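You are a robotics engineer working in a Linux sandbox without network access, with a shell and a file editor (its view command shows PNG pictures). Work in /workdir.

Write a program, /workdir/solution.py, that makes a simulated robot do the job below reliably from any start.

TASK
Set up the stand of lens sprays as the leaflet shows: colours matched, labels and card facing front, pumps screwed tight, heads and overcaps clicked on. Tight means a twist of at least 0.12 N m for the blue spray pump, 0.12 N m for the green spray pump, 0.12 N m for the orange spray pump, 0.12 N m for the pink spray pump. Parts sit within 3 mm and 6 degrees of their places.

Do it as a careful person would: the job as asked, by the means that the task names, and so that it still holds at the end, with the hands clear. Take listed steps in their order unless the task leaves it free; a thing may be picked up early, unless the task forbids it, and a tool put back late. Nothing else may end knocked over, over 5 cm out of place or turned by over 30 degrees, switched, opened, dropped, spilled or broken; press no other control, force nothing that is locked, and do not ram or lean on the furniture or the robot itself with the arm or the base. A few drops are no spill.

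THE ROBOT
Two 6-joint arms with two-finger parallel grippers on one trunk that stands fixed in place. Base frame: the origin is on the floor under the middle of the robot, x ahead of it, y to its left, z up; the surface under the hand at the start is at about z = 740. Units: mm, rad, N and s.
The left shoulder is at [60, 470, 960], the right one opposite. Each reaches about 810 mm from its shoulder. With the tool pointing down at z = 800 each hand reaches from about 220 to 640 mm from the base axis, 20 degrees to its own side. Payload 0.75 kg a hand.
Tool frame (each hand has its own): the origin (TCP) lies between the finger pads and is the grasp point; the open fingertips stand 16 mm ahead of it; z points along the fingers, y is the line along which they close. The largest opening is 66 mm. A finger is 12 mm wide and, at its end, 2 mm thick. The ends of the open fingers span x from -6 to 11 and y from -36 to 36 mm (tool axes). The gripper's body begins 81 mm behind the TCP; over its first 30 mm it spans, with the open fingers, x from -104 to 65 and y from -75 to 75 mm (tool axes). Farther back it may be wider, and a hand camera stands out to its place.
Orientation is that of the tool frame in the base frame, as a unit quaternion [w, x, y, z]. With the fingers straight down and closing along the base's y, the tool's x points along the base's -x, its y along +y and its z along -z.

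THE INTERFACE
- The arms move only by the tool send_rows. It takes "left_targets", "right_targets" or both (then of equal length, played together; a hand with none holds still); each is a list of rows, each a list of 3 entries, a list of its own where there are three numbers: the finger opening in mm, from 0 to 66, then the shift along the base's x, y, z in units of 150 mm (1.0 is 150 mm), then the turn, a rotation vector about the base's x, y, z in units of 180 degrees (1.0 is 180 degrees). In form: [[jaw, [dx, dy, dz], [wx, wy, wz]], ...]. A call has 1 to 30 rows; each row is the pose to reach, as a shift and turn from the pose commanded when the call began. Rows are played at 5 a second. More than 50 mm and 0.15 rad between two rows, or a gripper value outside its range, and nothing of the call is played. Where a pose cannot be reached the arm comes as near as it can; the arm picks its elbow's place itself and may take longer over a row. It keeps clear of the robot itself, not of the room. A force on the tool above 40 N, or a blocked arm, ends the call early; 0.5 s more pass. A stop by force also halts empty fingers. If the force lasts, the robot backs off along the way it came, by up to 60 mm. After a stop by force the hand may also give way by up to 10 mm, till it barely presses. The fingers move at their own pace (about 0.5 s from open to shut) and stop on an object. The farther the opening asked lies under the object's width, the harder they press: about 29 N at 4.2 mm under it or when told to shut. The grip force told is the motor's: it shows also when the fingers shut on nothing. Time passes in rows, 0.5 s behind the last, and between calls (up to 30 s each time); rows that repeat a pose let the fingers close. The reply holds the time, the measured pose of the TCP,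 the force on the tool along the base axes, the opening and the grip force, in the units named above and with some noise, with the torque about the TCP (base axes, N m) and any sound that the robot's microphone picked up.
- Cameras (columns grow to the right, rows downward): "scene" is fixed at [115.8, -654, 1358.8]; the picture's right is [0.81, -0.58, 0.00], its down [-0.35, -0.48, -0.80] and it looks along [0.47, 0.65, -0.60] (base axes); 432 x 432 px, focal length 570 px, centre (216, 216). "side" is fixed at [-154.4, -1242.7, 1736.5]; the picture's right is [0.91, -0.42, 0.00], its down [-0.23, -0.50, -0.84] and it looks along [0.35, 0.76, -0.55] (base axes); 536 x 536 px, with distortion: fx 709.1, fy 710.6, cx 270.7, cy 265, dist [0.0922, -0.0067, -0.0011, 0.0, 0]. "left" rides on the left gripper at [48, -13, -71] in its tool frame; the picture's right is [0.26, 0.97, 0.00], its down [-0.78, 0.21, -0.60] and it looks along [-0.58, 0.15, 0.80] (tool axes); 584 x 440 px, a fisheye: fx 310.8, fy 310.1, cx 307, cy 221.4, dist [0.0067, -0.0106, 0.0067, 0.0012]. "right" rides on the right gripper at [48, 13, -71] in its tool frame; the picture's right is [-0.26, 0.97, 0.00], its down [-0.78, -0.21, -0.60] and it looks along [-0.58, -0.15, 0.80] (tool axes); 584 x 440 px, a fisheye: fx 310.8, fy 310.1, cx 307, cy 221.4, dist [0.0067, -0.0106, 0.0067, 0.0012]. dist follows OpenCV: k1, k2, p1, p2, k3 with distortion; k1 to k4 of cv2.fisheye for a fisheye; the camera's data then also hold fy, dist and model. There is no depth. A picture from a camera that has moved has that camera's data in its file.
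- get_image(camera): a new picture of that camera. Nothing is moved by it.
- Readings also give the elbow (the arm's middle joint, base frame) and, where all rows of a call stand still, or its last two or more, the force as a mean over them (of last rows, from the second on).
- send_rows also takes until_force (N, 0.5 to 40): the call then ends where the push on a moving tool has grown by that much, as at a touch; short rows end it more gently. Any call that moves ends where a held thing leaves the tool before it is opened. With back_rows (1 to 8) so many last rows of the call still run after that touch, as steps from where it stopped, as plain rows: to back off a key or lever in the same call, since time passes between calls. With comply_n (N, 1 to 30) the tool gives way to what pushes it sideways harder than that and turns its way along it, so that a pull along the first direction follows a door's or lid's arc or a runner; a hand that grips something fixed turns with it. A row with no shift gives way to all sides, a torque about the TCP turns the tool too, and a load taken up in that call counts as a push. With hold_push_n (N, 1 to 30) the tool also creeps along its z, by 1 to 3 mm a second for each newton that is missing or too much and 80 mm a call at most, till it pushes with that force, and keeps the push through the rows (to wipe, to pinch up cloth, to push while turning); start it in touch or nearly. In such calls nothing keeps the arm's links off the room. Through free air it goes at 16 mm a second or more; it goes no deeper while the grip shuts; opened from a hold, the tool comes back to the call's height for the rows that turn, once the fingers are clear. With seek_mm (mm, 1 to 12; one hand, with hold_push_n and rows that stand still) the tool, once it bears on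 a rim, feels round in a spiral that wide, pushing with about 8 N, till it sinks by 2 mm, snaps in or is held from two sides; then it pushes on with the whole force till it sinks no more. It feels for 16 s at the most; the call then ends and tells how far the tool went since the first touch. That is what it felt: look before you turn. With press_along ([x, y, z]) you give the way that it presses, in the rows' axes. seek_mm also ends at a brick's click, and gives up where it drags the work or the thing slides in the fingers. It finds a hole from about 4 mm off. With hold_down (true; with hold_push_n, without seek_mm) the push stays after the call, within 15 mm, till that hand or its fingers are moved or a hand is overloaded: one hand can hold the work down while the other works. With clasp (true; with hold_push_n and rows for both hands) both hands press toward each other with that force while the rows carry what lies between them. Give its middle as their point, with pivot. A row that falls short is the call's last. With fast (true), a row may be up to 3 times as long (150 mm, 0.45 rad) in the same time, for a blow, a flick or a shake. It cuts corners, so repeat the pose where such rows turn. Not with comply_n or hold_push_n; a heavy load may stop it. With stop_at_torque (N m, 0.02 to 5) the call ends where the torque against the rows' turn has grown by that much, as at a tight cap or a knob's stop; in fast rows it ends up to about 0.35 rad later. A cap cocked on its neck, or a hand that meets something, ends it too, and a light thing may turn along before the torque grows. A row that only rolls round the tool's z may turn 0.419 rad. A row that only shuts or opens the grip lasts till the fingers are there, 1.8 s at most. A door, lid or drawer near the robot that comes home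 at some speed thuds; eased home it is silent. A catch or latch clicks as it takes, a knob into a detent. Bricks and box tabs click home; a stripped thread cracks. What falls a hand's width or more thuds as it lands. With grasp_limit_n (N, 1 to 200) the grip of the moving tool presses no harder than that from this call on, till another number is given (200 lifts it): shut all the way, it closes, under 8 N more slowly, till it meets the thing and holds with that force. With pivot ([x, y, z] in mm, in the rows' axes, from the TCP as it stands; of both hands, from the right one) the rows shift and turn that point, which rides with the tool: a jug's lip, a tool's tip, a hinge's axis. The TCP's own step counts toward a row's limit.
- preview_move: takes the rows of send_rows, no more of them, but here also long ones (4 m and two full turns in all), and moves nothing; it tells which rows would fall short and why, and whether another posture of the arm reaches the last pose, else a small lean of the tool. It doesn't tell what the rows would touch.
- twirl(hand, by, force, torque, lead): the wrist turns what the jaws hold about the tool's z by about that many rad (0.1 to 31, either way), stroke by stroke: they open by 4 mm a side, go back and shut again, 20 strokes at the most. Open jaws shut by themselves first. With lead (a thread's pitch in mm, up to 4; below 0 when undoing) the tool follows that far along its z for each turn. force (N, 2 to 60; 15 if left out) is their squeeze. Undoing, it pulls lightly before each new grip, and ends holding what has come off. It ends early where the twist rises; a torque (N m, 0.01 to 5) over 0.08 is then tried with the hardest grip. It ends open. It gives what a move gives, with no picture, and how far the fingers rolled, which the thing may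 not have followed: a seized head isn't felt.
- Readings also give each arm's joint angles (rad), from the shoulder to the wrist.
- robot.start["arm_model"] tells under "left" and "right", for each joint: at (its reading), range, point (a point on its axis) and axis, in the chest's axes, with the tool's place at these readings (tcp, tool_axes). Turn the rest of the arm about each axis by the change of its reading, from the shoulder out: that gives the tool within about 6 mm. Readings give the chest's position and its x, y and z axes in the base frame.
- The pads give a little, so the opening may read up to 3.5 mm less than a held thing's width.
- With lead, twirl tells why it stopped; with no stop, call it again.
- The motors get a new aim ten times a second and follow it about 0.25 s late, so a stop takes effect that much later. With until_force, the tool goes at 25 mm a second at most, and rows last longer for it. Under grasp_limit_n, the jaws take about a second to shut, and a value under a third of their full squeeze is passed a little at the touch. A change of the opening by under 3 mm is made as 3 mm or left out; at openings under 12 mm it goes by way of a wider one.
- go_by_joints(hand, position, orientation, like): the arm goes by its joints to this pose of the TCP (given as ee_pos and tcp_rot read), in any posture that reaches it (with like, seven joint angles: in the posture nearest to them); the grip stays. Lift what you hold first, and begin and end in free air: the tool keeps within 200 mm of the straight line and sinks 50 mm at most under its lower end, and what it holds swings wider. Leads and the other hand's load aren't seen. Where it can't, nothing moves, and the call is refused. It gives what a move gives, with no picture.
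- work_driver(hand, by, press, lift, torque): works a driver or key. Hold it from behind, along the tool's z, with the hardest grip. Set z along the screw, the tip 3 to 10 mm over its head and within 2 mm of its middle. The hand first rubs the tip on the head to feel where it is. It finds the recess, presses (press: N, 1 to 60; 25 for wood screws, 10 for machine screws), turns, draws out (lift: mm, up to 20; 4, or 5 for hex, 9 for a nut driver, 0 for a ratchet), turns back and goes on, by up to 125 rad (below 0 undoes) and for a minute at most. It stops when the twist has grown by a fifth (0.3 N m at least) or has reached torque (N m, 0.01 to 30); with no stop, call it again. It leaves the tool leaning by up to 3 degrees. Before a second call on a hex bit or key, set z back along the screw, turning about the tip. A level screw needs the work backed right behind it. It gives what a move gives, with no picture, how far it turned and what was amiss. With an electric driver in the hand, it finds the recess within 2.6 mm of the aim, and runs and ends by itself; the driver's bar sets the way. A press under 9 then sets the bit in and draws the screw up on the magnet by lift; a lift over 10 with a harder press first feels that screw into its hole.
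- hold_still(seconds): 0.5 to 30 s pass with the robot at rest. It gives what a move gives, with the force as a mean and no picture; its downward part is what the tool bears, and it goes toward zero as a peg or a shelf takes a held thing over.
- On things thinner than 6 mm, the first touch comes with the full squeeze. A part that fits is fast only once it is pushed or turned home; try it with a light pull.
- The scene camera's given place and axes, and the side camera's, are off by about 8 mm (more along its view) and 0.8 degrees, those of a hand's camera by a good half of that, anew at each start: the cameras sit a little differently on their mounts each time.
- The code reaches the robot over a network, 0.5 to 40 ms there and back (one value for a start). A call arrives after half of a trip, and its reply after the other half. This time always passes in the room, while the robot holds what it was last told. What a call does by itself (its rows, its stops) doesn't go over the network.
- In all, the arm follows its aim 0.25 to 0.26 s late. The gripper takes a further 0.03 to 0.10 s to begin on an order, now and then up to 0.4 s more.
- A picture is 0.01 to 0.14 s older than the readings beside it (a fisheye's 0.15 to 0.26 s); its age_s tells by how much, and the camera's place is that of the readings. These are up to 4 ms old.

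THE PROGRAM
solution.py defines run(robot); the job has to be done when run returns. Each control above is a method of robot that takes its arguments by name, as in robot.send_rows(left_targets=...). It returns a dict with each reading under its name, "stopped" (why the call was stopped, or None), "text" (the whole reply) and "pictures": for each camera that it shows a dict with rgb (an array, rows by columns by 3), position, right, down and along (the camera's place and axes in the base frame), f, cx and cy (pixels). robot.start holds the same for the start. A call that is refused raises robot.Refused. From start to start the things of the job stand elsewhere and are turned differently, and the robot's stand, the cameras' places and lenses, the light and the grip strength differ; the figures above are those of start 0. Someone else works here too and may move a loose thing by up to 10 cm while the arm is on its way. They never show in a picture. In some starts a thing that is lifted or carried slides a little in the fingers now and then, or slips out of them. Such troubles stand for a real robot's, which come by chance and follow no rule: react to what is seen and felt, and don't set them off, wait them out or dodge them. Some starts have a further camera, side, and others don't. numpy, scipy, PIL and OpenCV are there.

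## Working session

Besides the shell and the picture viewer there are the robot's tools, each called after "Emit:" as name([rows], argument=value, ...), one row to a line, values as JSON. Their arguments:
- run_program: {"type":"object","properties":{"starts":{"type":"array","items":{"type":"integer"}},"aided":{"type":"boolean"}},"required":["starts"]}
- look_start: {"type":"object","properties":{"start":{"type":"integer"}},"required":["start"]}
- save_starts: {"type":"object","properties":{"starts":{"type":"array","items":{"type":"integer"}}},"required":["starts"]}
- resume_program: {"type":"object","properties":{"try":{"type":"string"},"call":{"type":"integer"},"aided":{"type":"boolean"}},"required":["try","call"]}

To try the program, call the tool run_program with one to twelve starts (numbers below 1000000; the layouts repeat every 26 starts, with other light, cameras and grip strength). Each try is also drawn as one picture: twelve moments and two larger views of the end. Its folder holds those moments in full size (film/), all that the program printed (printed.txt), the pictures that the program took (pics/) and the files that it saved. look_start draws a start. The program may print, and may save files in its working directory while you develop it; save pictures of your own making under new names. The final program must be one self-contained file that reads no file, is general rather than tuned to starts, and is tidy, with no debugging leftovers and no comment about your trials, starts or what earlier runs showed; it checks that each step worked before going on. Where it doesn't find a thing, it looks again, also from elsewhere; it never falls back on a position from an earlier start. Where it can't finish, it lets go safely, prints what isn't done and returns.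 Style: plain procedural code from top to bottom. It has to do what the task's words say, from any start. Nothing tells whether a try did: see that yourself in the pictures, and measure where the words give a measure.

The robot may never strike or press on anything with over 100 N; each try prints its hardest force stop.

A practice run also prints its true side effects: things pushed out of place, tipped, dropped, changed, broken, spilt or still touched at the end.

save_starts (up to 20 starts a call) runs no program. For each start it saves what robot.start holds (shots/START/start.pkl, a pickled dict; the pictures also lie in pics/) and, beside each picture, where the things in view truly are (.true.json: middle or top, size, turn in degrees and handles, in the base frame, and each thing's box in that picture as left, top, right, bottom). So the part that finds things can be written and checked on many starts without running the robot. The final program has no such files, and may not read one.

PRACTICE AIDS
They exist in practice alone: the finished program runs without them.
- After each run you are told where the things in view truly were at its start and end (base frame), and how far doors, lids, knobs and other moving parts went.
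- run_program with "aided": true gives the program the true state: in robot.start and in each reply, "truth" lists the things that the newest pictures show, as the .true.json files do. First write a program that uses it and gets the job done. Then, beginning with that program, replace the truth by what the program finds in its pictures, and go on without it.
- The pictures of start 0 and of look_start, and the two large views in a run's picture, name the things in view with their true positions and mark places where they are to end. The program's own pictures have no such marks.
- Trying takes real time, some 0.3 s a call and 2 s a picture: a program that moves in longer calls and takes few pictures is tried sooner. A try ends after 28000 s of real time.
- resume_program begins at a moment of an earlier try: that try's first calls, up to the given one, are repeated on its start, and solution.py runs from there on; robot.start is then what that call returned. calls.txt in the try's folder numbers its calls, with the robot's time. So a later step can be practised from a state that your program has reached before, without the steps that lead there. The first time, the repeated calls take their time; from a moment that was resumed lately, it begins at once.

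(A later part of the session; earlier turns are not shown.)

```bash
cd /workdir; cat src/j_job.py src/k_run.py dev/dbg.py dev/common.py
```

```text
# ---------------------------------------------------------------- the steps of the leaflet

TWIST = 0.12


def part(kind, colour=None):
    return STATE["things"][kind, colour]


def pocket(colour):
    return part("stand")["pose"] @ pose(POCKETS[colour])


def on_top(base, height):
    """The place on a base at a height, facing the way that the stand faces."""
    return pose(apply(base["pose"], height * UP), part("stand")["pose"][:3, :3])


def misplacement(thing, base, goal, hand):
    """Looks how far a thing that was let go lies off its goal on a base: the shift, and the turn about the upright."""
    on_base, views = apply(inverse(base["pose"]), goal[:3, 3]), [look(hand)]
    back = backed_off(tool_pose(hand), 1.2)
    if is_free(hand, back):
        slide(hand, back, rest=1)
        views.append(look(hand))
    thing["pose"] = pose(thing["pose"][:3, 3], goal[:3, :3])
    if min(fit_resting(base, views, 2, 2), fit_resting(thing, views, 2, 3)) < 0.15:
        raise Failed(f"the {name_of(thing)} is not seen in its place")
    shift = thing["pose"][:3, 3] - apply(base["pose"], on_base)
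    note("MISS", name_of(thing), shift, rotvec(thing["pose"][:3, :3] @ part("stand")["pose"][:3, :3].T)[2] / DEG)
    return shift, rotvec(thing["pose"][:3, :3] @ part("stand")["pose"][:3, :3].T)[2]


def stand_bottle(bottle):
    stand = part("stand")
    goal = insert(bottle, pick_up(bottle, [pocket(bottle["colour"])]), stand, [20], 6, 2.0)
    shift, yaw = misplacement(bottle, stand, pocket(bottle["colour"]), let_go(bottle, stand))
    if norm(shift) > 4.5 or abs(yaw) > 6 * DEG:
        raise Failed("it does not sit in its pocket")
    bottle["pose"] = pose(pocket(bottle["colour"])[:3, 3] + shift * (0.4, 0.4, 0), bottle["pose"][:3, :3])


def drop_in(pump, goal, bottle):
    """Sets a held pump loosely on a bottle's neck."""
    goal = insert(pump, best_goal(pump, turned(goal, 15), 80), bottle, [62, 12], 9, 1.5)
    shift, _ = misplacement(pump, bottle, on_top(bottle, 68), let_go(pump, bottle))
    if norm(shift) > 4.5:
        raise Failed("it does not sit on the neck")


def screwing_arc(pump):
    """The hand, and its grasps along the best stroke round a pump's collar."""
    best = (-np.inf, None, None)
    for hand in HANDS:
        for pitch in (35, 45, 55, 65):
            rots = aimed(np.arange(170, -171, -10) * DEG, pitch * DEG)
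            grasps = pose(10.5 * UP - rots @ (PAD + (0, 0, 10)), rots)
            tools = moved(grasps, pump["pose"][:3, 3])
            cost = posture_cost(hand, tools, "head")
            cost[clearance(hand, moved(tools, -6 * UP), 36, (pump,), alone=True) < 0] = np.inf
            for count in (13, 10, 7, 4):
                merits = count / 2 - np.lib.stride_tricks.sliding_window_view(cost, count).max(1)
                if merits.max() > best[0]:
                    best = (merits.max(), hand, grasps[merits.argmax():][:count])
    if best[1] is None:
        raise Failed("neither hand can turn it")
    return best[1:]


def stroke(hand, pump, grasps, force):
    """Turns the fingers round a pump, shut with a force or open, and goes back; returns the twists read."""
    middle, twists = pump["pose"][:3, 3], []
    if force:
        grip(hand, force)
    for piece in np.array_split(solve_joints(hand, moved(grasps[1:], middle)), min(len(grasps) - 1, 6)):
        drive(hand, piece, force=-2 * UP * bool(force), point=middle, pace=12, rest=1)
        twists.append(STATE["reading"][hand + "_ft_torque"][2])
    drive(hand, [joints(hand)])
    set_jaw(hand, 36)
    drive(hand, solve_joints(hand, moved(grasps[::-1], middle + 2 * UP)), pace=25)
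    learn_bias(hand)
    return np.array(twists)


def screw_tight(pump, bottle):
    """Turns a pump down its thread stroke by stroke, till the fingers slip at well over the twist asked for."""
    hand, grasps = screwing_arc(pump)
    note("ARC", hand, len(grasps), np.arctan2(grasps[0, 1, 2], grasps[0, 0, 2]) / DEG, np.arcsin(-grasps[0, 2, 2]) / DEG)
    park(OTHER[hand])
    pump["pose"] = pose(pump["pose"][:3, 3])
    close_in(hand, pump, grasps[0], 36)
    free, turns, force, firm = stroke(hand, pump, grasps, 0), 0.0, 14.0, 0
    while turns < 7:
        fit_resting(pump, [look(hand)], 1.5, 1.0)
        descend(hand, pump["pose"] @ grasps[0], PAD + (0, 0, 10), within=0.8)
        twists = stroke(hand, pump, grasps, force) - free
        turns += (len(grasps) - 1) / 36
        twist = np.mean(twists[len(twists) // 3:])
        note("STROKE", turns, force, twist, twists, pump["pose"][2, 3] - bottle["pose"][2, 3])
        firm = firm + 1 if twist > 1.35 * TWIST else 0
        if firm == 2:
            break
        if not firm and (twist > 0.07 or turns > 4):
            force = min(force * 1.35, 40)
    withdraw(hand, 36)
    shift, _ = misplacement(pump, bottle, on_top(bottle, 62), hand)
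    if firm < 2 or norm(shift) > 3.5:
        raise Failed("it is not screwed home tight")
    pump["pose"] = on_top(bottle, 62)


def fit_pump(pump):
    bottle = part("bottle", pump["colour"])
    if pump.get("base") is bottle and not pump["sure"]:
        inspect(pump)
    if pump.get("base") is not bottle:
        taken = [other.get("base") for other in STATE["things"].values()]
        necks = [other for other in STATE["things"].values()
                 if other["kind"] == "bottle" and other.get("base") and other is not bottle and not among(other, taken)]
        drop_in(pump, pick_up(pump, turned(on_top(bottle, 62), 15), necks), bottle)
    mark("screw_" + pump["colour"])
    screw_tight(pump, bottle)


def feel_round(head, goal):
    """Lets the arm feel for the stem in a small spiral; returns the head's height over its goal."""
    call("send_rows", **{head["hand"] + "_targets": [[0, [0, 0, 0], [0, 0, 0]]] * 3}, hold_push_n=8, seek_mm=3, press_along=[0, 0, -1])
    note("  sought", place_of(head)[:3, 3] - goal[:3, 3])
    height = (place_of(head) - goal)[2, 3]
    resume(head["hand"])
    return height


def click_head(head):
    """The stem's top is first touched beside the socket, which tells its true height and so its true place."""
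    pump = part("pump", head["colour"])
    goal, snaps = pick_up(head, [on_top(pump, 25)]), STATE["snaps"]
    for _ in range(3):
        goal = line_up(head, on_top(pump, 25), pump, 5)
        rim = come_down(head, moved(goal, 4 * tool_for(head, goal)[:3, 1] * (1, 1, 0)), 7, -2, 2.0)
        goal = along_sight(head, goal, rim - 4.9)
        for number, trial in enumerate(tries_round(head, goal, 1.2)):
            come_down(head, trial, 5, -3, 2.0)
            if STATE["snaps"] == snaps:
                press(head, 2)
            sunk = rim - (place_of(head) - goal)[2, 3] - np.clip(rim - 4.9, -3, 3)
            if STATE["snaps"] == snaps and sunk < 2.3 and number >= 2:
                sunk = 4.9 - feel_round(head, goal)
            if STATE["snaps"] == snaps and sunk >= 2.3:
                press(head, 12)
            if STATE["snaps"] > snaps or sunk >= 2.3:
                break
        if STATE["snaps"] > snaps:
            break
        slide(head["hand"], moved(tool_pose(head["hand"]), 22 * UP), pace=6)
    else:
        raise Failed("it does not click on")
    shift, yaw = misplacement(head, pump, on_top(pump, 25), let_go(head, pump))
    if norm(shift) > 3.5 or abs(yaw) > 6 * DEG:
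        raise Failed("it does not sit right on its pump")
    head["pose"] = on_top(pump, 25)


def click_cap(cap):
    pump = part("pump", cap["colour"])
    goal, snaps = pick_up(cap, turned(on_top(pump, 14.9), 15)), STATE["snaps"]
    for _ in range(3):
        insert(cap, best_goal(cap, turned(on_top(pump, 14.9), 15), 45), pump, [24], 9, 2.0)
        if STATE["snaps"] == snaps:
            press(cap, 12)
        if STATE["snaps"] > snaps:
            break
        slide(cap["hand"], moved(tool_pose(cap["hand"]), 35 * UP), pace=6)
    else:
        raise Failed("it does not click on")
    cap["pose"], hand = cap["pose"], let_go(cap, pump)
    cap["pose"] = on_top(pump, 14.9)
    shift, _ = misplacement(cap, pump, on_top(pump, 14.9), hand)
    if norm(shift) > 3.5:
        raise Failed("it does not sit right on its pump")


def hold_card(card, goal, hands):
    """Has one of some hands hold the card so that it reaches a goal; if need be, they pass it on."""
    between = pose((420, 0, MAT_TOP + 145), part("stand")["pose"][:3, :3])
    goal = between if goal is None else goal
    for _ in range(4):
        hand = card.get("hand")
        if hand in hands and joint_room(hand, np.array([tool_for(card, goal, up) for up in (0, 40)])).min() > -0.06:
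            return
        if hand:
            park(OTHER[hand])
            travel(hand, tool_for(card, between))
        elif not card["sure"]:
            inspect(card)
        plan = plan_move(card, [goal], hands=hands) or plan_move(card, [between])
        if plan is None:
            break
        note("PLAN card", STATE["dbg"])
        take(card, plan)
        mark("card_" + card["hand"])
    raise Failed("no way is found to move it")


def corner_miss(card, goal, corner):
    """How far a corner of the held card is from its goal, in a new picture by the other hand."""
    if fit_held(card, [look(OTHER[card["hand"]])]) < 0.2:
        raise Failed("it is not seen in the hand")
    miss = (apply(place_of(card), corner) - apply(goal, corner)) @ part("stand")["pose"][:3, :3]
    note("  corner", miss, rotvec(place_of(card)[:3, :3] @ goal[:3, :3].T) / DEG)
    return miss


def find_groove(card, tilted, corner, depth):
    """Sweeps the card's sinking corner across a groove till it drops in; returns how far aside that is."""
    hand, across = card["hand"], tilted[:3, 0]
    for sweep in (0.6, -0.7, 1.0, -1.2, 0.7, -0.6):
        trial = moved(tilted, -1.5 * sweep * across)
        drive(hand, solve_joints(hand, np.array([tool_for(card, trial, depth + up) for up in (17, 12, 8)])), pace=4)
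        learn_bias(hand)
        miss = corner_miss(card, tilted, corner)
        for _ in range(8):
            if miss[2] < depth + 1 or (miss[2] < depth + 3 and abs(miss[0] + 1.5 * sweep) < 0.7 and abs(miss[1]) < 1.2):
                break
            steer(hand, tool_for(card, trial), apply(card["pose"], corner), np.clip(miss[2] - depth - 2, 0, 3), 0.7)
            miss = corner_miss(card, tilted, corner)
        for step in (-1.5, -1, 0, 1, 2, 3):
            steer(hand, tool_for(card, moved(tilted, step * sweep * across)), apply(card["pose"], corner), 1.5, 0.7)
            miss = corner_miss(card, tilted, corner)
            if miss[2] < depth - 2.5:
                return miss[0]
    raise Failed("its corner does not find the groove")


def slot_card(card, base, place, depth, hands):
    """Puts the card into a groove with its far corner first, watched by the other hand's camera."""
    hold_card(card, base["pose"] @ place, hands)
    hand, far = card["hand"], SIDE[card["hand"]]
    corner, views = np.array([0, 110 * far, 0]), []
    slanted = place @ pose(corner - (0, far, 0), turn(0, -3.5 * DEG * far)) @ pose(-corner)
    park(OTHER[hand])
    travel(hand, tool_for(card, base["pose"] @ slanted, depth + 22))
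    seen = apply(base["pose"] @ place, [corner + depth * UP, corner * 0.8 + (depth + 45) * UP])
    for toward in ((-1, 0.3 * far, 0.8), (-0.4, far, 0.8)):
        view = watch(OTHER[hand], seen, [card, base], views, toward, 200)
        views += [view] if view else []
    if min(fit_resting(base, views, 3, 2.5), fit_held(card, views)) < 0.2:
        raise Failed("it is not seen over the groove")
    mark("card_over")
    goal, tilted = base["pose"] @ place, base["pose"] @ slanted
    aside = find_groove(card, tilted, corner, depth) * goal[:3, 0]
    for _ in range(3):
        for _ in range(2):
            steer(hand, tool_for(card, moved(tilted, aside + 0.5 * far * goal[:3, 1])), apply(card["pose"], corner), 2, 0.4)
        if corner_miss(card, tilted, corner)[2] < 5:
            break
    if corner_miss(card, tilted, corner)[2] < 9:
        drive(hand, line_to(hand, tool_for(card, moved(goal, aside), -1), 2), pace=2)
    corner_miss(card, goal, corner)
    if apply(inverse(goal) @ place_of(card), [corner, -corner])[:, 2].max() > 9:
        lift(hand, 30)
        raise Failed("it does not go down the groove")
    let_go(card, base)
    view = look(OTHER[hand])
    shift = apply(inverse(goal) @ card["pose"], [corner, -corner])[:, 2] if fit_resting(card, [view], 2, 3) > 0.2 else np.inf
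    note("MISS card", shift, rotvec(card["pose"][:3, :3]) / DEG)
    if np.abs(shift).max() > 3:
        raise Failed("it does not sit down in the groove")


def card_to_slot(card):
    slot_card(card, part("stand"), pose(SLOT), 20, HANDS)


def card_to_holder(card):
    """The holder's groove is no longer than the card, so the card's left end is left resting on its rim."""
    slot_card(card, part("holder"), pose(GROOVE + (0, -102, 0), turn(0, 4.9 * DEG)) @ pose((0, 110, 0)), 18, ["left"])


def is_behind_card(thing):
    x, y, _ = apply(inverse(part("holder")["pose"]), middle_of(thing)) - GROOVE
    return x > 0 and abs(y) < 170


def bring_forward(bottle):
    """The right hand holds the card out of the way while the left one sets a bottle down in the open."""
    hold_card(part("card"), None, ["right"])
    park("right")
    inspect(bottle)
    plan = plan_move(bottle, way_stations(bottle))
    if plan is None:
        raise Failed("no way is found to take it from behind the card")
    note("PLAN", name_of(bottle), STATE["dbg"])
    take(bottle, plan)
    set_down(bottle, plan["goal"])


# ---------------------------------------------------------------- the job

STEPS = (("bottle", stand_bottle), ("pump", fit_pump), ("head", click_head), ("cap", click_cap))


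def set_up(parts, done):
    card, colours = part("card"), COLOURS
    for kind, step in STEPS:
        for _ in range(2):
            for thing in sorted((parts[kind, colour] for colour in colours), key=is_behind_card):
                if name_of(thing) in done:
                    continue
                mark(kind + "_" + thing["colour"])
                if kind == "bottle" and is_behind_card(thing):
                    attempt(bring_forward, thing, 3)
                    mark("brought")
                    if card.get("hand") and not attempt(card_to_holder, card, 3):
                        attempt(card_to_slot, card, 3)
                    mark("returned")
                if attempt(step, thing, 3):
                    done.append(name_of(thing))
        colours = [colour for colour in colours if f"{colour} {kind}" in done]
        if STOP == kind:
            return
    mark("card")
    if attempt(card_to_slot, card, 4):
        done.append("card")


def job(robot, parts=None, done=None):
    done = done or []
    try:
        if parts is None:
            take_over(robot)
            parts = find_all(survey())
        STATE["parts"], STATE["done"] = parts, done
        set_up(parts, done)
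    except Failed as trouble:
        print(trouble)
    for hand in HANDS:
        try:
            park(hand)
        except Failed as trouble:
            print(trouble)
    left = [name for name in [f"{colour} {kind}" for kind, _ in STEPS for colour in COLOURS] + ["card"] if name not in done]
    print("Not done: " + ", ".join(left) if left else "The stand is set up.")
import pickle, time, copy, base64, zlib
np.set_printoptions(precision=2, suppress=True, linewidth=170)
VIEWS=[]; TEXTS=[]; MARKS={}; BASE=[0]; TRUTH=[None]
_look=look
def look(hand):
    v=_look(hand); v['things']=copy.deepcopy(STATE['things']); v['truth']=TRUTH[0]; VIEWS.append(v); return v
def snapshot():
    s={k:v for k,v in STATE.items() if k not in('robot','dbg','views')}; s['lens']={h:dict(v,rgb=np.zeros((440,584,0))) for h,v in s.get('lens',{}).items()}; s['reading']={k:v for k,v in s['reading'].items() if k!='pictures'}
    return copy.deepcopy(s)
def mark(name):
    MARKS[name]=(BASE[0]+len(TEXTS),snapshot()); note('MARK',name,MARKS[name][0])
def dump():
    LOG.flush()
    pickle.dump((VIEWS,snapshot(),STATE['robot'].start.get('truth')),open('views.pkl','wb'))
    pickle.dump(TEXTS,open('texts.pkl','wb')); mark('end'); pickle.dump(MARKS,open('marks.pkl','wb'))
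_print=print; LOG=open('log.txt','w'); TROUBLES=[0]
class Enough(Exception): pass
def print(*a):
    _print(*a); _print('>>>>',*a,file=LOG)
def note(*a):
    _print('%4d'%len(VIEWS),*[str(x).replace('np.float64','').replace('np.int64','') if not isinstance(x,float) else round(x,2) for x in a],file=LOG); LOG.flush()
    if a[0]=='TROUBLE':
        TROUBLES[0]+=1
        if TROUBLES[0]>=MOST: raise Enough()
_call=call
def call(name,**k):
    r=_call(name,**k); TEXTS.append((name,r['text'])); TRUTH[0]=r.get('truth')
    extra=[l for l in r['text'].split('\n') if not l.startswith(('clock','left_','right_','chest','left joints','right joints'))]
    if extra and name!='get_image' and name!='go_by_joints': note('  SAID',' | '.join(extra)[:200])
    return r
def restore(robot):
    n,s=pickle.loads(zlib.decompress(base64.b64decode(SAVED))); STATE['snaps']=0; STATE.update(s); STATE['robot']=robot; BASE[0]=n
    if not STATE.get('lens'): STATE['lens']={h:look(h) for h in HANDS}
    return STATE['things']
KIND={'bottle':'bottle','pump':'pump','head':'head','overcap':'cap','card':'card'}
def from_truth(truth):
    th={}
    for t in truth:
        w=t['name'].split()
        if w[-1] not in KIND: continue
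        kind=KIND[w[-1]]; col=w[0] if kind!='card' else None
        R=turn(2,(t['yaw']+90)*DEG)
        if t['tilt']>45: R=turn(2,t['yaw']*DEG)@turn(1,90*DEG)
        cz={'bottle':37,'pump':-10,'head':7,'cap':13.5,'card':85}[kind]
        th[kind,col]=dict(kind=kind,colour=col,pose=pose(np.array(t['centre'])-R@[0,0,cz],R))
    C=th['card',None]['pose'][:3,3]
    for k in FIXED: th[k,None]=dict(kind=k,colour=None,pose=pose(C+(-117,-160,-1)))
    return th
def aided_world(robot):
    take_over(robot)
    views=survey()
    tr={}
    for r in [robot.start]+[call('get_image',camera='scene')]:
        for t in r['truth']: tr[t['name']]=t
    th=STATE['things']=from_truth(tr.values())
    for k,t in th.items():
        if k[0] in('fixtures','mat'): continue
        fit(t,views,[4,4,3,0,0.03*(k[0]=='card'),0.2*has_heading(t)])
    for k in('fixtures','mat'): th[k,None]['pose']=th['stand',None]['pose']
    return th
def truth(*names):
    r=call('get_image',camera='scene')
    for t in r['truth']:
        if any(n in t['name'] for n in names): note('TRUE',t['name'],t['centre'],t['yaw'],t['tilt'],t['foot_top_z'])
def seat(col): return STATE['things']['stand',None]['pose']@pose((-14,90-60*COLOURS.index(col),10))
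```

```bash
cd /workdir; ls runs | tail -8; grep -v "   lift" runs/020_start0/log.txt | cut -c1-190 | head -150
```

```text
019_start15
019_start20
020_start0
020_start1
020_start2
020_start4
020_start5
020_start6
  24 inspect green bottle [703.67 144.77 759.73] [ 0. -0. -1.] 0.0 [ 0.54 -0.84  0.  ] ((0.7316716512262832), (0.0))
  24 inspect green bottle [703.67 144.77 759.73] [ 0. -0. -1.] 0.0 [ 0.54 -0.84  0.  ] ((0.7316716512262832), (0.0))
  24 inspect green bottle [703.67 144.77 759.73] [ 0. -0. -1.] 0.0 [ 0.54 -0.84  0.  ] ((0.7316716512262832), (0.0))
  24 inspect green bottle [703.67 144.77 759.73] [ 0. -0. -1.] 0.0 [ 0.54 -0.84  0.  ] ((0.7316716512262832), (0.0))
  24 inspect green bottle [703.67 144.77 759.73] [ 0. -0. -1.] 0.0 [ 0.54 -0.84  0.  ] ((0.7316716512262832), (0.0))
  24 rest fit green bottle 0.42 [ 0.07 -0.09 -0.04] [-0.  -0.   0.2]
  24 MARK bottle_blue 55
  24 PLAN blue bottle ([('left', (33.5), [([75.0, 60.0], '', 0.0), ([-91.0, 60.0], '', 0.0)])], (0))
  25 rest fit blue bottle 0.68 [-0.75 -0.82  1.88] [-0.   -0.    0.67]
  26 rest fit blue bottle 0.65 [-0.53 -0.75 -0.18] [-0.  -0.  -0.8]
  27 rest fit blue bottle 0.65 [-0.    0.14 -0.03] [-0.   -0.   -0.12]
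  27 width 33.2 17.9
  28 held fit blue bottle 0.58 0.45 [-2.44  0.23  0.48] [-0.7  -1.81  0.1 ]
  29 held fit blue bottle 0.55 0.43 [0.76 0.21 1.24] [-0.39  0.54 -0.38]
  30 held fit blue bottle 0.52 0.42 [-0.27  0.53 -0.  ] [-0.01 -0.58  0.18]
  30 rest fit stand 0.67 [-0.21 -0.79 -0.43] [-0.    0.   -0.12]
  30   down blue bottle [ 1.12  0.28 -0.99] [-3.9, 3.0, 7.6]
  32 rest fit stand 0.73 [0.   0.81 1.03] [-0.    0.   -0.04]
  32 rest fit blue bottle 0.59 [-0.82  1.14  1.41] [-0.    0.   -1.65]
  32 MISS blue bottle [ 0.43  0.55 -0.73] -1.61
  32 MARK bottle_orange 99
  32 PLAN orange bottle ([('left', (33.5), [([-2.0, 50.0], '', 0.2), ([-1.0, 50.0], '', 1.6)])], (0))
  33 rest fit orange bottle 0.45 [-1.76 -0.7   1.01] [-0.   -0.   -1.23]
  34 rest fit orange bottle 0.4 [ 2.64  0.5  -2.75] [-0.   -0.    1.59]
  35 rest fit orange bottle 0.38 [-0.26  0.11  0.37] [-0.   -0.    0.51]
  35 width 33.2 18.6
  36 held fit orange bottle 0.49 0.38 [ 0.17  0.27 -1.6 ] [-0.63 -0.42 -0.33]
  37 held fit orange bottle 0.48 0.38 [-0.12  0.16 -0.13] [-0.07 -0.18 -0.21]
  38 held fit orange bottle 0.53 0.43 [ 0.36 -0.8  -0.03] [1.2  0.64 0.54]
  38 rest fit stand 0.63 [-0.87 -0.99  0.17] [-0.    0.    0.58]
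  38   down orange bottle [ 1.76 -1.35 18.57] [-10.2, 12.2, 6.3]
  38   down orange bottle [ 0.47 -0.9  20.31] [-4.4, 4.1, 3.3]
  38   down orange bottle [ 0.18 -0.81 21.6 ] [-4.2, 4.7, 4.8]
  38   down orange bottle [ 0.6   0.15 -0.58] [-7.8, 10.0, 8.5]
  40 rest fit stand 0.62 [ 0.26  0.1  -0.18] [-0.    0.    0.05]
  40 rest fit orange bottle 0.46 [-2.46  0.52  1.25] [-0.   -0.    0.36]
  40 MISS orange bottle [-2.84  0.79 -0.57] 0.31
  40 MARK bottle_pink 161
  40 PLAN pink bottle ([('left', (33.5), [([58.0, 60.0], '', 0.0), ([0.0, 60.0], '', 0.0)]), ('right', (33.5), [([0.0, 60.0], '', 0.0), ([-0.0, 60.0], '', 0.0)])], (0))
  41 rest fit pink bottle 0.59 [-2.74 -1.45  1.56] [-0.   -0.   -0.99]
  42 rest fit pink bottle 0.56 [ 1.75 -0.4  -0.92] [ 0.   -0.   -0.63]
  43 rest fit pink bottle 0.54 [-0.21  0.66 -0.54] [-0.   -0.    0.46]
  43 width 33.2 19.4
  44 held fit pink bottle 0.49 0.39 [ 0.5   0.24 -0.15] [-0.39  0.37 -0.32]
  45 held fit pink bottle 0.39 0.32 [0.01 0.89 0.04] [-1.09 -1.64  0.35]
  46 rest fit pink bottle 0.53 [-1.08  0.83  0.51] [-0.   -0.   -0.88]
  46 PLAN pink bottle ([('right', (33.5), [([-1.0, 60.0], '', 0.0), ([-0.0, 60.0], '', 0.0)])], (0))
  47 rest fit pink bottle 0.62 [ 1.27 -1.3  -0.91] [ 0.   -0.    0.61]
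  48 rest fit pink bottle 0.57 [ 0.3   0.43 -0.94] [-0.   -0.   -0.61]
  49 rest fit pink bottle 0.55 [ 0.15 -0.14 -0.01] [-0.   -0.   -0.25]
  49 width 33.2 19.0
  50 held fit pink bottle 0.43 0.35 [-1.17  0.04  1.42] [ 0.86 -3.35  0.2 ]
  51 held fit pink bottle 0.48 0.39 [ 0.25  0.39 -0.6 ] [-0.32  0.51  0.09]
  52 held fit pink bottle 0.52 0.42 [ 0.79 -0.29 -0.67] [-0.17  1.67 -0.21]
  52 rest fit stand 0.69 [ 2.39  0.06 -0.84] [ 0.   -0.   -0.54]
  52   down pink bottle [ 0.06  0.47 -0.88] [-1.0, -0.2, 5.9]
  54 rest fit stand 0.66 [ 0.01 -0.2  -0.05] [ 0.   -0.    0.09]
  54 rest fit pink bottle 0.66 [-1.57 -0.05  1.02] [0.   0.   0.97]
  54 MISS pink bottle [-1.56  0.71  0.19] 0.89
  54 MARK bottle_green 232
  54 PLAN card ([('left', (3), [([-85.0, 30.0], '', 4.0), ([-91.0, 30.0], '', 0.5)])], (4))
  55 rest fit card 0.63 [ 1.62 -0.94 -0.84] [-0.35 -1.08 -0.27]
  56 rest fit card 0.55 [ 0.13 -0.18 -0.06] [-0.06 -0.1  -0.1 ]
  57 rest fit card 0.51 [ 0.06 -0.05 -0.14] [ 0.04  0.01 -0.01]
  57 width 2.4 28.9
  57 MARK card_left 254
  57 PLAN card ([('right', (3), [([89.0, 60.0], '', 3.1), ([89.0, 60.0], '', 2.0)])], (0))
  58 held fit card 0.55 0.47 [ 0.36 -1.71  1.83] [-0.49  0.51  0.13]
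  59 held fit card 0.5 0.43 [-0.17 -0.1   0.38] [ 0.09 -0.14  0.05]
  60 held fit card 0.46 0.39 [0.51 0.06 0.04] [ 0.02 -0.   -0.07]
  60 width 2.1 29.6
  60 MARK card_right 268
>>>> green bottle: the right arm finds no clear way
  60 TROUBLE bring_forward 268
  61 inspect green bottle [698.06 149.14 759.93] [-0. -0. -1.] -0.0 None ((2.471460381260339), (0.0))
  62 inspect green bottle [702.49 144.12 759.15] [0. 0. 1.] 0.0 [-0.49  0.87  0.  ] ((0.0), (0.0))
  63 inspect green bottle [702.95 143.95 758.63] [-0. -0. -1.] -0.0 None ((6.01059367599392), (0.0))
  63 rest fit green bottle 0.58 [ 0.03 -0.01 -0.08] [-0.    0.   -0.04]
>>>> green bottle: no way is found to take it from behind the card
  63 TROUBLE bring_forward 279
  65 inspect green bottle [703.95 145.03 760.66] [ 0.  0. -1.] 0.0 None ((4.700282970001221), (0.0))
  65 rest fit green bottle 0.54 [ 0.03 -0.02 -0.01] [ 0.   -0.    0.01]
>>>> green bottle: no way is found to take it from behind the card
  65 TROUBLE bring_forward 283
  65 MARK brought 283
  65 PLAN card ([('left', (3), [([-91.0, 30.0], '', 3.6), ([-91.0, 35.0], '', 7.8)])], (0))
  66 held fit card 0.26 0.49 [23.15 -1.92 -3.33] [0.02 9.41 0.51]
  67 held fit card 0.52 0.44 [ 0.48 -0.21  0.1 ] [0.   0.04 0.07]
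  68 held fit card 0.49 0.42 [ 0.28  0.02 -0.04] [0.05 0.1  0.07]
  68 width 2.1 28.7
  68 MARK card_left 299
  70 rest fit holder 0.39 [-4.    2.05  0.25] [-0.   -0.   -0.28]
  70 held fit card 0.56 0.47 [-2.34  0.92 -1.8 ] [-0.26  0.57  0.45]
  70 MARK card_over 306
  71 held fit card 0.28 0.45 [-5.27  1.87 -4.04] [-0.64 -0.29  0.86]
  71   corner [ 3.2  -5.99 32.49] [-0.86 -1.31 -0.26]
  72 held fit card 0.18 0.41 [ 5.81 -4.36  4.32] [ 0.56  0.08 -0.85]
  72   corner [-7.14 -1.06 20.34] [-0.53  0.93 -0.06]
  73 held fit card 0.48 0.41 [-1.28 -1.62 -1.29] [ 0.16 -0.1  -0.27]
  73   corner [-3.42 -0.14 22.12] [-0.6   0.32  0.11]
  74 held fit card 0.48 0.41 [1.73 0.68 0.53] [-0.22  0.18  0.12]
  74   corner [-1.77  0.47 19.71] [-0.44  0.02  0.29]
  75 held fit card 0.49 0.41 [ 0.76 -0.75  0.54] [ 0.18 -0.02 -0.07]
  75   corner [ 2.09  1.23 22.84] [-0.32 -0.61  0.37]
  76 held fit card 0.49 0.42 [-2.16  1.91 -0.88] [-0.21 -0.21  0.29]
  76   corner [ 3.62  0.83 23.77] [-0.39 -0.79  0.46]
  77 held fit card 0.51 0.44 [1.31 0.09 0.53] [-0.3   0.18 -0.24]
  77   corner [ 0.6   1.82 12.08] [-0.13 -0.38  0.57]
  78 held fit card 0.51 0.43 [ 0.18  1.03 -0.02] [-0.38  0.04  0.11]
  78   corner [ 0.66  1.73 12.13] [-0.17 -0.65  0.63]
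  79 held fit card 0.52 0.45 [-1.14 -0.03 -0.96] [ 0.02 -0.01  0.04]
  79   corner [ 0.83  0.38 10.92] [-0.22 -0.68  0.72]
  80 held fit card 0.52 0.45 [ 1.2  -0.87  0.64] [ 0.25  0.07 -0.03]
  80   corner [ 0.78 -1.01 11.71] [-0.2  -0.68  0.6 ]
  81 held fit card 0.53 0.45 [-0.65 -0.1  -0.02] [ 0.02 -0.05 -0.2 ]
  81   corner [ 0.72 -2.17  9.75] [-0.22 -0.91  0.35]
  82 held fit card 0.53 0.46 [0.26 0.09 0.07] [ 0.02 -0.01  0.12]
  82   corner [ 0.66 -2.07  9.52] [-0.24 -0.99  0.26]
  83 held fit card 0.53 0.45 [ 0.1  -0.04  0.07] [-0.03 -0.    0.01]
  83   corner [ 0.66 -1.07  9.49] [ 3.26 -1.05  0.31]
>>>> card: it does not go down the groove
  83 TROUBLE card_to_holder 336
>>>> enough
  83 MARK end 336
```

```bash
cd /workdir; grep -v "   lift" runs/020_start1/log.txt | cut -c1-170 | head -120; cat dev/lib.py dev/trace.py dev/save.py dev/fake.py
```

```text
  23 inspect pink bottle [664.33  85.06 758.3 ] [-0.95 -0.31 -0.  ] 0.0 [-0.95 -0.31 -0.  ] ((0.0), (0.0))
  23 inspect pink bottle [664.33  85.06 758.3 ] [-0.95 -0.31 -0.  ] 0.0 [-0.95 -0.31 -0.  ] ((0.0), (0.0))
  23 inspect pink bottle [664.33  85.06 758.3 ] [-0.95 -0.31 -0.  ] 0.0 [-0.95 -0.31 -0.  ] ((0.0), (0.0))
  23 inspect pink bottle [664.33  85.06 758.3 ] [-0.95 -0.31 -0.  ] 0.0 [-0.95 -0.31 -0.  ] ((0.0), (0.0))
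  23 inspect pink bottle [664.33  85.06 758.3 ] [-0.95 -0.31 -0.  ] 0.0 [-0.95 -0.31 -0.  ] ((0.0), (0.0))
  23 rest fit pink bottle 0.32 [-0.24 -0.58  0.06] [ 0.    0.   -0.28]
  23 MARK bottle_blue 52
  23 PLAN blue bottle ([('right', (33.5), [([124.0, 45.0], '', 0.5), ([-1.0, 45.0], '', 3.8)])], (0))
  24 rest fit blue bottle 0.62 [-1.42 -0.78  1.28] [0.   0.   0.92]
  25 rest fit blue bottle 0.57 [ 1.1  -0.17 -0.93] [ 0.    0.   -0.13]
  26 rest fit blue bottle 0.54 [-0.44 -0.07  0.12] [0.   0.   0.01]
  26 width 33.0 18.6
  27 held fit blue bottle 0.51 0.41 [-1.34 -0.57 -0.24] [ 0.59  0.01 -0.75]
  28 held fit blue bottle 0.4 0.32 [0.63 0.07 0.18] [-0.46  0.13 -0.26]
  29 held fit blue bottle 0.42 0.33 [-0.25  0.29 -0.18] [-0.16 -0.11  0.03]
  29 rest fit stand 0.66 [-0.19  1.2   0.3 ] [-0.    0.    0.08]
  29   down blue bottle [ 1.16  0.6  -1.35] [-1.1, -1.6, 5.1]
  31 rest fit stand 0.65 [-0.02 -0.4  -0.04] [-0.   0.  -0.2]
  31 rest fit blue bottle 0.45 [-1.94 -0.4  -0.66] [-0.  -0.  -0.9]
  31 MISS blue bottle [-1.18  0.48 -1.87] -0.69
  31 MARK bottle_green 94
  32 inspect green bottle [542.23 228.78 783.29] [-0.65  0.76 -0.  ] 1.0 [-0.76 -0.65  0.  ] ((0.0), (0.0))
  33 inspect green bottle [550.82 224.71 780.3 ] [-0.91 -0.42  0.  ] 1.0 [ 0.42 -0.91  0.  ] ((0.0), (-0.08151699022744285))
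  34 inspect green bottle [550.73 224.71 780.41] [-0.91 -0.42  0.  ] 1.0 [ 0.42 -0.91  0.  ] ((0.05593492811549815), (-0.08446191178742933))
  35 inspect green bottle [550.64 224.69 780.38] [-0.91 -0.42  0.  ] 1.0 [ 0.91  0.42 -0.  ] ((0.05846698309060809), (-0.5412309307676707))
  36 inspect green bottle [550.98 224.53 780.42] [-0.91 -0.42  0.  ] 1.0 None ((1.7421601258883088), (-0.36612914413113495))
  36 rest fit green bottle 0.61 [ 0.02 -0.   -0.05] [-0.   -0.    0.02]
  36 PLAN green bottle ([('left', (33.5), [([-65.0, 55.0], '', 0.0), ([-60.0, 55.0], '', 0.0)]), ('right', (33.5), [([-60.0, 60.0], '', 0.0), ([89.0, 60.0], '', 0.0)])], 
  37 rest fit green bottle 0.73 [-0.56  1.6   0.39] [ 0.   -0.   -0.17]
  38 rest fit green bottle 0.69 [ 0.96 -1.7  -0.25] [-0.    0.   -0.15]
  39 rest fit green bottle 0.64 [-0.13  0.25 -0.05] [-0.    0.    0.25]
  39 width 33.3 19.6
  40 held fit green bottle 0.55 0.44 [-1.1  -0.36  0.69] [-0.56 -0.7  -0.26]
  41 held fit green bottle 0.57 0.46 [ 0.03 -0.29  0.29] [ 0.17 -1.02  0.15]
  42 rest fit green bottle 0.69 [-0.08  0.36 -0.07] [-0.    0.   -0.14]
  42 PLAN green bottle ([('right', (33.5), [([-60.0, 60.0], '', 0.0), ([89.0, 60.0], '', 0.0)])], (0))
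  43 rest fit green bottle 0.61 [ 1.68 -0.08 -0.99] [ 0.   -0.   -1.37]
  44 rest fit green bottle 0.61 [-0.21 -0.62 -0.58] [ 0.   -0.    0.11]
  45 rest fit green bottle 0.59 [-0.14 -0.08  0.38] [ 0.   -0.   -0.06]
  45 width 33.3 18.5
  46 held fit green bottle 0.5 0.4 [-0.98 -0.13  0.72] [ 0.32 -2.14 -0.19]
  47 held fit green bottle 0.54 0.43 [-0.27  0.95 -0.02] [-0.37 -0.22  0.54]
  48 held fit green bottle 0.55 0.43 [ 0.3  -0.47 -0.3 ] [ 0.13  0.06 -0.22]
  48 rest fit stand 0.74 [-0.68 -0.81  0.39] [-0.  0. -0.]
  48   down green bottle [0.93 1.33 7.2 ] [0.3, 0.0, 5.0]
  48   down green bottle [ 1.13  0.23 22.44] [-6.2, -6.6, 11.9]
  48   down green bottle [ 0.86  2.42 22.8 ] [0.4, 1.0, 11.3]
  48   down green bottle [ 0.2   0.39 21.46] [-8.1, -7.5, 9.3]
  48   down green bottle [ 0.53 -1.43  1.24] [-3.1, -5.4, 8.1]
  50 rest fit stand 0.74 [-0.77 -0.86  0.08] [-0.   -0.    0.29]
  50 rest fit green bottle 0.64 [-0.22 -2.58  1.45] [-0.   -0.    0.43]
  50 MISS green bottle [-0.19 -1.02 -0.39] 0.13
  50 MARK bottle_orange 216
  50 PLAN orange bottle ([('right', (33.5), [([161.0, 60.0], '', 0.4), ([89.0, 60.0], '', 0.0)])], (0))
  51 rest fit orange bottle 0.5 [-0.53 -1.13  0.88] [ 0.   -0.   -0.22]
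  52 rest fit orange bottle 0.6 [ 0.22 -0.05 -0.18] [0. 0. 0.]
  53 rest fit orange bottle 0.61 [-0.21 -0.19 -0.13] [0.   0.   0.06]
  53 width 33.3 18.5
  54 held fit orange bottle 0.53 0.43 [-1.78 -0.38 -2.62] [ 1.37 -2.5  -0.01]
  55 held fit orange bottle 0.52 0.42 [ 0.37  0.37 -0.19] [-0.42  0.48  0.46]
  56 held fit orange bottle 0.51 0.41 [ 0.31 -0.2  -0.14] [ 0.05 -0.35 -0.14]
  56 rest fit stand 0.73 [ 0.22  0.96 -0.34] [-0.   -0.    0.01]
  56   down orange bottle [ 0.74  0.31 -1.46] [-3.7, -3.0, 8.7]
  58 rest fit stand 0.75 [ 0.15 -0.67  0.42] [-0.   -0.    0.02]
  58 rest fit orange bottle 0.72 [-0.33 -1.8   1.63] [-0.   -0.    0.28]
  58 MISS orange bottle [ 0.24 -0.82 -0.16] 0.25
  58 MARK bottle_pink 255
  58 PLAN card ([('left', (3), [([-86.0, 40.0], '', 3.0), ([-91.0, 40.0], '', 0.2)])], (4))
  59 rest fit card 0.7 [ 1.96 -3.55  0.95] [-0.7  -1.47 -0.5 ]
  60 rest fit card 0.6 [-0.19  0.33 -0.09] [-0.05 -0.02  0.03]
  61 rest fit card 0.57 [-0.03  0.22  0.07] [ 0.04 -0.03  0.05]
  61 width 2.5 23.9
  61 MARK card_left 274
  61 PLAN card ([('right', (3), [([87.0, 60.0], '', 3.1), ([89.0, 60.0], '', 2.0)])], (0))
  62 held fit card 0.57 0.49 [-0.24 -1.06  2.12] [ 0.04 -0.19  0.53]
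  63 held fit card 0.5 0.42 [-0.34 -0.17  0.38] [ 0.14 -0.25  0.06]
  64 held fit card 0.46 0.39 [0.66 0.16 0.3 ] [ 0.02 -0.02 -0.03]
  64 width 2.0 23.8
  64 MARK card_right 289
>>>> pink bottle: the right arm finds no clear way
  64 TROUBLE bring_forward 289
>>>> pink bottle: the right arm finds no clear way
  64 TROUBLE bring_forward 289
>>>> pink bottle: the right arm finds no clear way
  64 TROUBLE bring_forward 289
  64 MARK brought 289
  64 PLAN card ([('left', (3), [([-91.0, 40.0], '', 3.2), ([-91.0, 45.0], '', 2.7)])], (0))
  65 held fit card 0.62 0.52 [-3.05 -0.62 -0.25] [-0.34 -0.38  0.52]
  66 held fit card 0.56 0.48 [ 0.17  0.25 -0.23] [0.08 0.09 0.08]
  67 held fit card 0.54 0.46 [-0.19  0.01  0.02] [-0.11 -0.07 -0.07]
  67 width 2.0 24.4
  67 MARK card_left 305
  69 rest fit holder 0.45 [-0.44  2.42 -1.91] [-0.   -0.   -0.48]
  69 held fit card 0.56 0.48 [ 0.01 -2.24 -3.08] [-0.07  0.36  0.51]
  69 MARK card_over 311
  70 held fit card 0.57 0.48 [-1.68  2.77 -1.5 ] [-0.1  -0.31  0.35]
  70   corner [ 1.58 -3.32 34.84] [-0.52 -0.23 -0.14]
  71 held fit card 0.53 0.45 [ 1.06 -1.75  2.06] [ 0.22  0.17 -0.04]
  71   corner [-2.42 -1.02 24.52] [-0.15  0.33 -0.34]
  72 held fit card 0.52 0.44 [-0.1   0.29 -0.42] [-0.08 -0.18 -0.1 ]
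  72   corner [-2.21 -0.05 21.52] [-0.24  0.29 -0.41]
  73 held fit card 0.53 0.45 [ 0.28 -0.29  0.21] [ 0.01 -0.    0.05]
  73   corner [-1.15  0.51 21.22] [-0.25  0.23 -0.3 ]
  74 held fit card 0.53 0.45 [ 0.03  0.1  -0.43] [-0.07  0.12  0.14]
  74   corner [-1.    0.81 17.83] [-0.26  0.42  0.01]
  75 held fit card 0.53 0.45 [-0.02 -0.18  0.56] [ 0.1  -0.15 -0.14]
  75   corner [-0.79 -0.11 17.8 ] [-0.44  0.51  0.12]
  76 held fit card 0.52 0.44 [ 0.89 -0.88  1.01] [ 0.05  0.01 -0.2 ]
  76   corner [ 0.86  1.65 18.1 ] [-0.07  0.09 -0.03]
  77 held fit card 0.54 0.46 [-0.31  1.15 -1.46] [-0.03 -0.1   0.09]
  77   corner [ 1.96 -0.19 20.11] [-0.25 -0.32 -0.26]
  78 held fit card 0.54 0.46 [-3.23  0.5  -1.06] [-0.07 -0.31  0.27]
  78   corner [ 1.83 -0.32 17.89] [-0.29 -0.14 -0.07]
  79 held fit card 0.55 0.47 [ 2.31 -1.55  1.56] [ 0.04  0.36 -0.46]
  79   corner [ 0.54  0.4  13.2 ] [0.08 0.1  0.14]
  80 held fit card 0.56 0.48 [0.22 0.66 0.31] [-0.19 -0.01  0.18]
  80   corner [ 0.3  -2.59 14.21] [-0.5  -0.22 -0.09]
  81 held fit card 0.56 0.48 [-1.34  0.15 -0.43] [-0.1  -0.14  0.02]
  81   corner [ 0.45 -1.57 11.03] [-0.53 -0.28 -0.1 ]
  82 held fit card 0.57 0.48 [ 0.78 -0.76  0.47] [ 0.07  0.09 -0.06]
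import pickle,time,sys,glob
exec(''.join(open(f).read() for f in sorted(glob.glob('/workdir/src/[a-y]_*.py'))))
np.set_printoptions(precision=2,suppress=True,linewidth=170)
def grid(ims,cols,out='/tmp/m.png'):
    h=max(i.shape[0] for i in ims);w=max(i.shape[1] for i in ims)
    W=np.zeros((h*((len(ims)+cols-1)//cols),w*cols,3),np.uint8)
    for k,i in enumerate(ims): W[h*(k//cols):h*(k//cols)+i.shape[0],w*(k%cols):w*(k%cols)+i.shape[1]]=i
    cv2.imwrite(out,W[...,::-1])
def crop(v,centre,half,size=300,pts=(),gamma=1.0,text=None):
    s=size/(2*half); c=np.asarray(centre,float)
    M=np.array([[-s,0,size/2+s*c[0]],[0,-s,size/2+s*c[1]]])
    im=cv2.warpAffine(v['rgb'],M,(size,size),flags=cv2.INTER_CUBIC)
    if gamma!=1: im=((im/255.)**gamma*255).astype(np.uint8)
    for P,col in pts:
        for p in np.reshape(P,(-1,2)): cv2.circle(im,tuple(np.round((M@[*p,1])*8).astype(int)),8,col,-1,shift=3)
    if text: cv2.putText(im,str(text),(2,12),0,0.45,(255,255,0))
    return im
def load(run):
    V,S,truth=pickle.load(open(f'/workdir/runs/{run}/views.pkl','rb'))
    STATE.update(S); STATE['things']={}
    for v in V:
        if 'hands' not in v: v['hands']={v['hand']:(v['tool'],v['jaw'])}
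    return V,truth
exec(open('/workdir/dev/common.py').read())
def show(v,thing,half=None,size=300,gamma=1.0,text=None,edges=True):
    fr=place_of(thing,v); pts=[]; parts=SHAPES[thing['kind']]
    for p in parts:
        P,px,n=outline(v,thing,p,fr)
        if len(P): pts.append((px,(255,255,255)))
    allp=project(v,apply(fr,np.vstack([p['corners'] for p in parts if p['paint']])))
    c=(allp.min(0)+allp.max(0))/2
    return crop(v,c,half or np.ptp(allp,axis=0).max()*.7+4,size,pts if edges else (),gamma,text)
def plane_view(v,origin,ex,ey,half,res,step,gamma=.8):
    hx,hy=half
    U,W=np.meshgrid(np.arange(-hx,hx,res),np.arange(-hy,hy,res))
    P=origin+U[...,None]*np.asarray(ex,float)-W[...,None]*np.asarray(ey,float)
    im=cv2.remap(v['rgb'],project(v,P).astype(np.float32),None,cv2.INTER_CUBIC); im=((im/255.)**gamma*255).astype(np.uint8); o=im.copy()
    for g in np.arange(-(hx//step)*step,hx,step): x=int(round((g+hx)/res)); cv2.line(o,(x,0),(x,9999),(255,255,255) if g else (255,0,0),1)
    for g in np.arange(-(hy//step)*step,hy,step): x=int(round((g+hy)/res)); cv2.line(o,(0,x),(9999,x),(255,255,255) if g else (255,0,0),1)
    return cv2.addWeighted(im,.65,o,.35,0)
def side_view(v,origin,half,res,step,gamma=.8):
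    d=unit((origin-v['eye'][:3,3])*(1,1,0)); return plane_view(v,origin,np.cross(d,UP),UP,half,res,step,gamma)
def overlay(v,keys,scale=1.0,gamma=.8):
    STATE['things']=v['things']; im=cv2.resize(v['rgb'],None,fx=scale,fy=scale,interpolation=cv2.INTER_CUBIC if scale>1 else cv2.INTER_AREA); im=((im/255.)**gamma*255).astype(np.uint8)
    for k,t in v['things'].items():
        if k in keys or k[0] in keys:
            for p in SHAPES[t['kind']]:
                for px in outline(v,t,p,place_of(t,v))[1]: cv2.circle(im,tuple(np.round((px+.5)*scale*8-4).astype(int)),6,(255,0,0),-1,shift=3)
    return np.ascontiguousarray(im[::-1,::-1])
import pickle,sys
run,name=sys.argv[1:3]; a,b=(int(x) for x in sys.argv[3:5]) if len(sys.argv)>3 else (0,9999)
V=pickle.load(open(f'/workdir/runs/{run}/views.pkl','rb'))[0]; last={}
for i,v in list(enumerate(V))[a:b]:
    out=[]
    for t in v['truth'] or []:
        if any(all(w in t['name'] for w in n.split()) for n in name.split(',')):
            s=(*[int(c) for c in t['centre']],int(t['yaw']),t['tilt'])
            if last.get(t['name'])!=s: out.append('%s %s'%(t['name'].split()[0][0]+t['name'].split()[-1][:3],' '.join(map(str,s))))
            last[t['name']]=s
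    if out: print(i+1,' | '.join(out))
import pickle,sys,base64,zlib,os
run,name=sys.argv[1:3]
if os.path.exists(f'runs/{run}/marks.pkl'): m=pickle.load(open(f'runs/{run}/marks.pkl','rb'))[name]
else:
    s=pickle.load(open(f'runs/{run}/views.pkl','rb'))[1]; s['reading'].pop('pictures',None); s['reading'].pop('truth',None); m=(int(name),s)
open('dev/saved.py','w').write('SAVED=%r\n'%base64.b64encode(zlib.compress(pickle.dumps(m))))
print('call',m[0])
# a kinematic stand-in for the robot, to catch programming errors offline
class Fake:
    class Refused(Exception): pass
    def __init__(s,start):
        s.start=start; s.q={h:read_arm(h,start)[0] for h in HANDS}; s.jaw={h:66. for h in HANDS}; s.n=0; s.clock=0
    def reply(s):
        r={'text':'','stopped':None,'clock':s.clock}; s.n+=1
        for h in HANDS:
            q=s.q[h]
            r[h+'_joint angles']=np.insert(q,2,0); r[h+'_ee_pos']=forward(h,q)[:3,3]; r[h+'_grip_width']=s.jaw[h]; r[h+'_wrist_force']=r[h+'_ft_torque']=[0,0,0]
        return r
    def go_by_joints(s,hand,position,orientation,like): return s.reply()
    def send_rows(s,**k):
        for h in HANDS:
            if h+'_targets' in k:
                j,d,w=k[h+'_targets'][-1]; T=forward(h,STATE['aim'][h]); T=pose(T[:3,3]+np.array(d)*150,spin(np.array(w)*np.pi)@T[:3,:3]); a=solve_joints(h,T); s.q[h]=a+sag(h,a)-FRICTION*STATE['drag'][h]; s.jaw[h]=j; s.clock+=len(k[h+'_targets'])/5+.5
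        return s.reply()
    def get_image(s,camera): return {"pictures":s.start["pictures"]}
```

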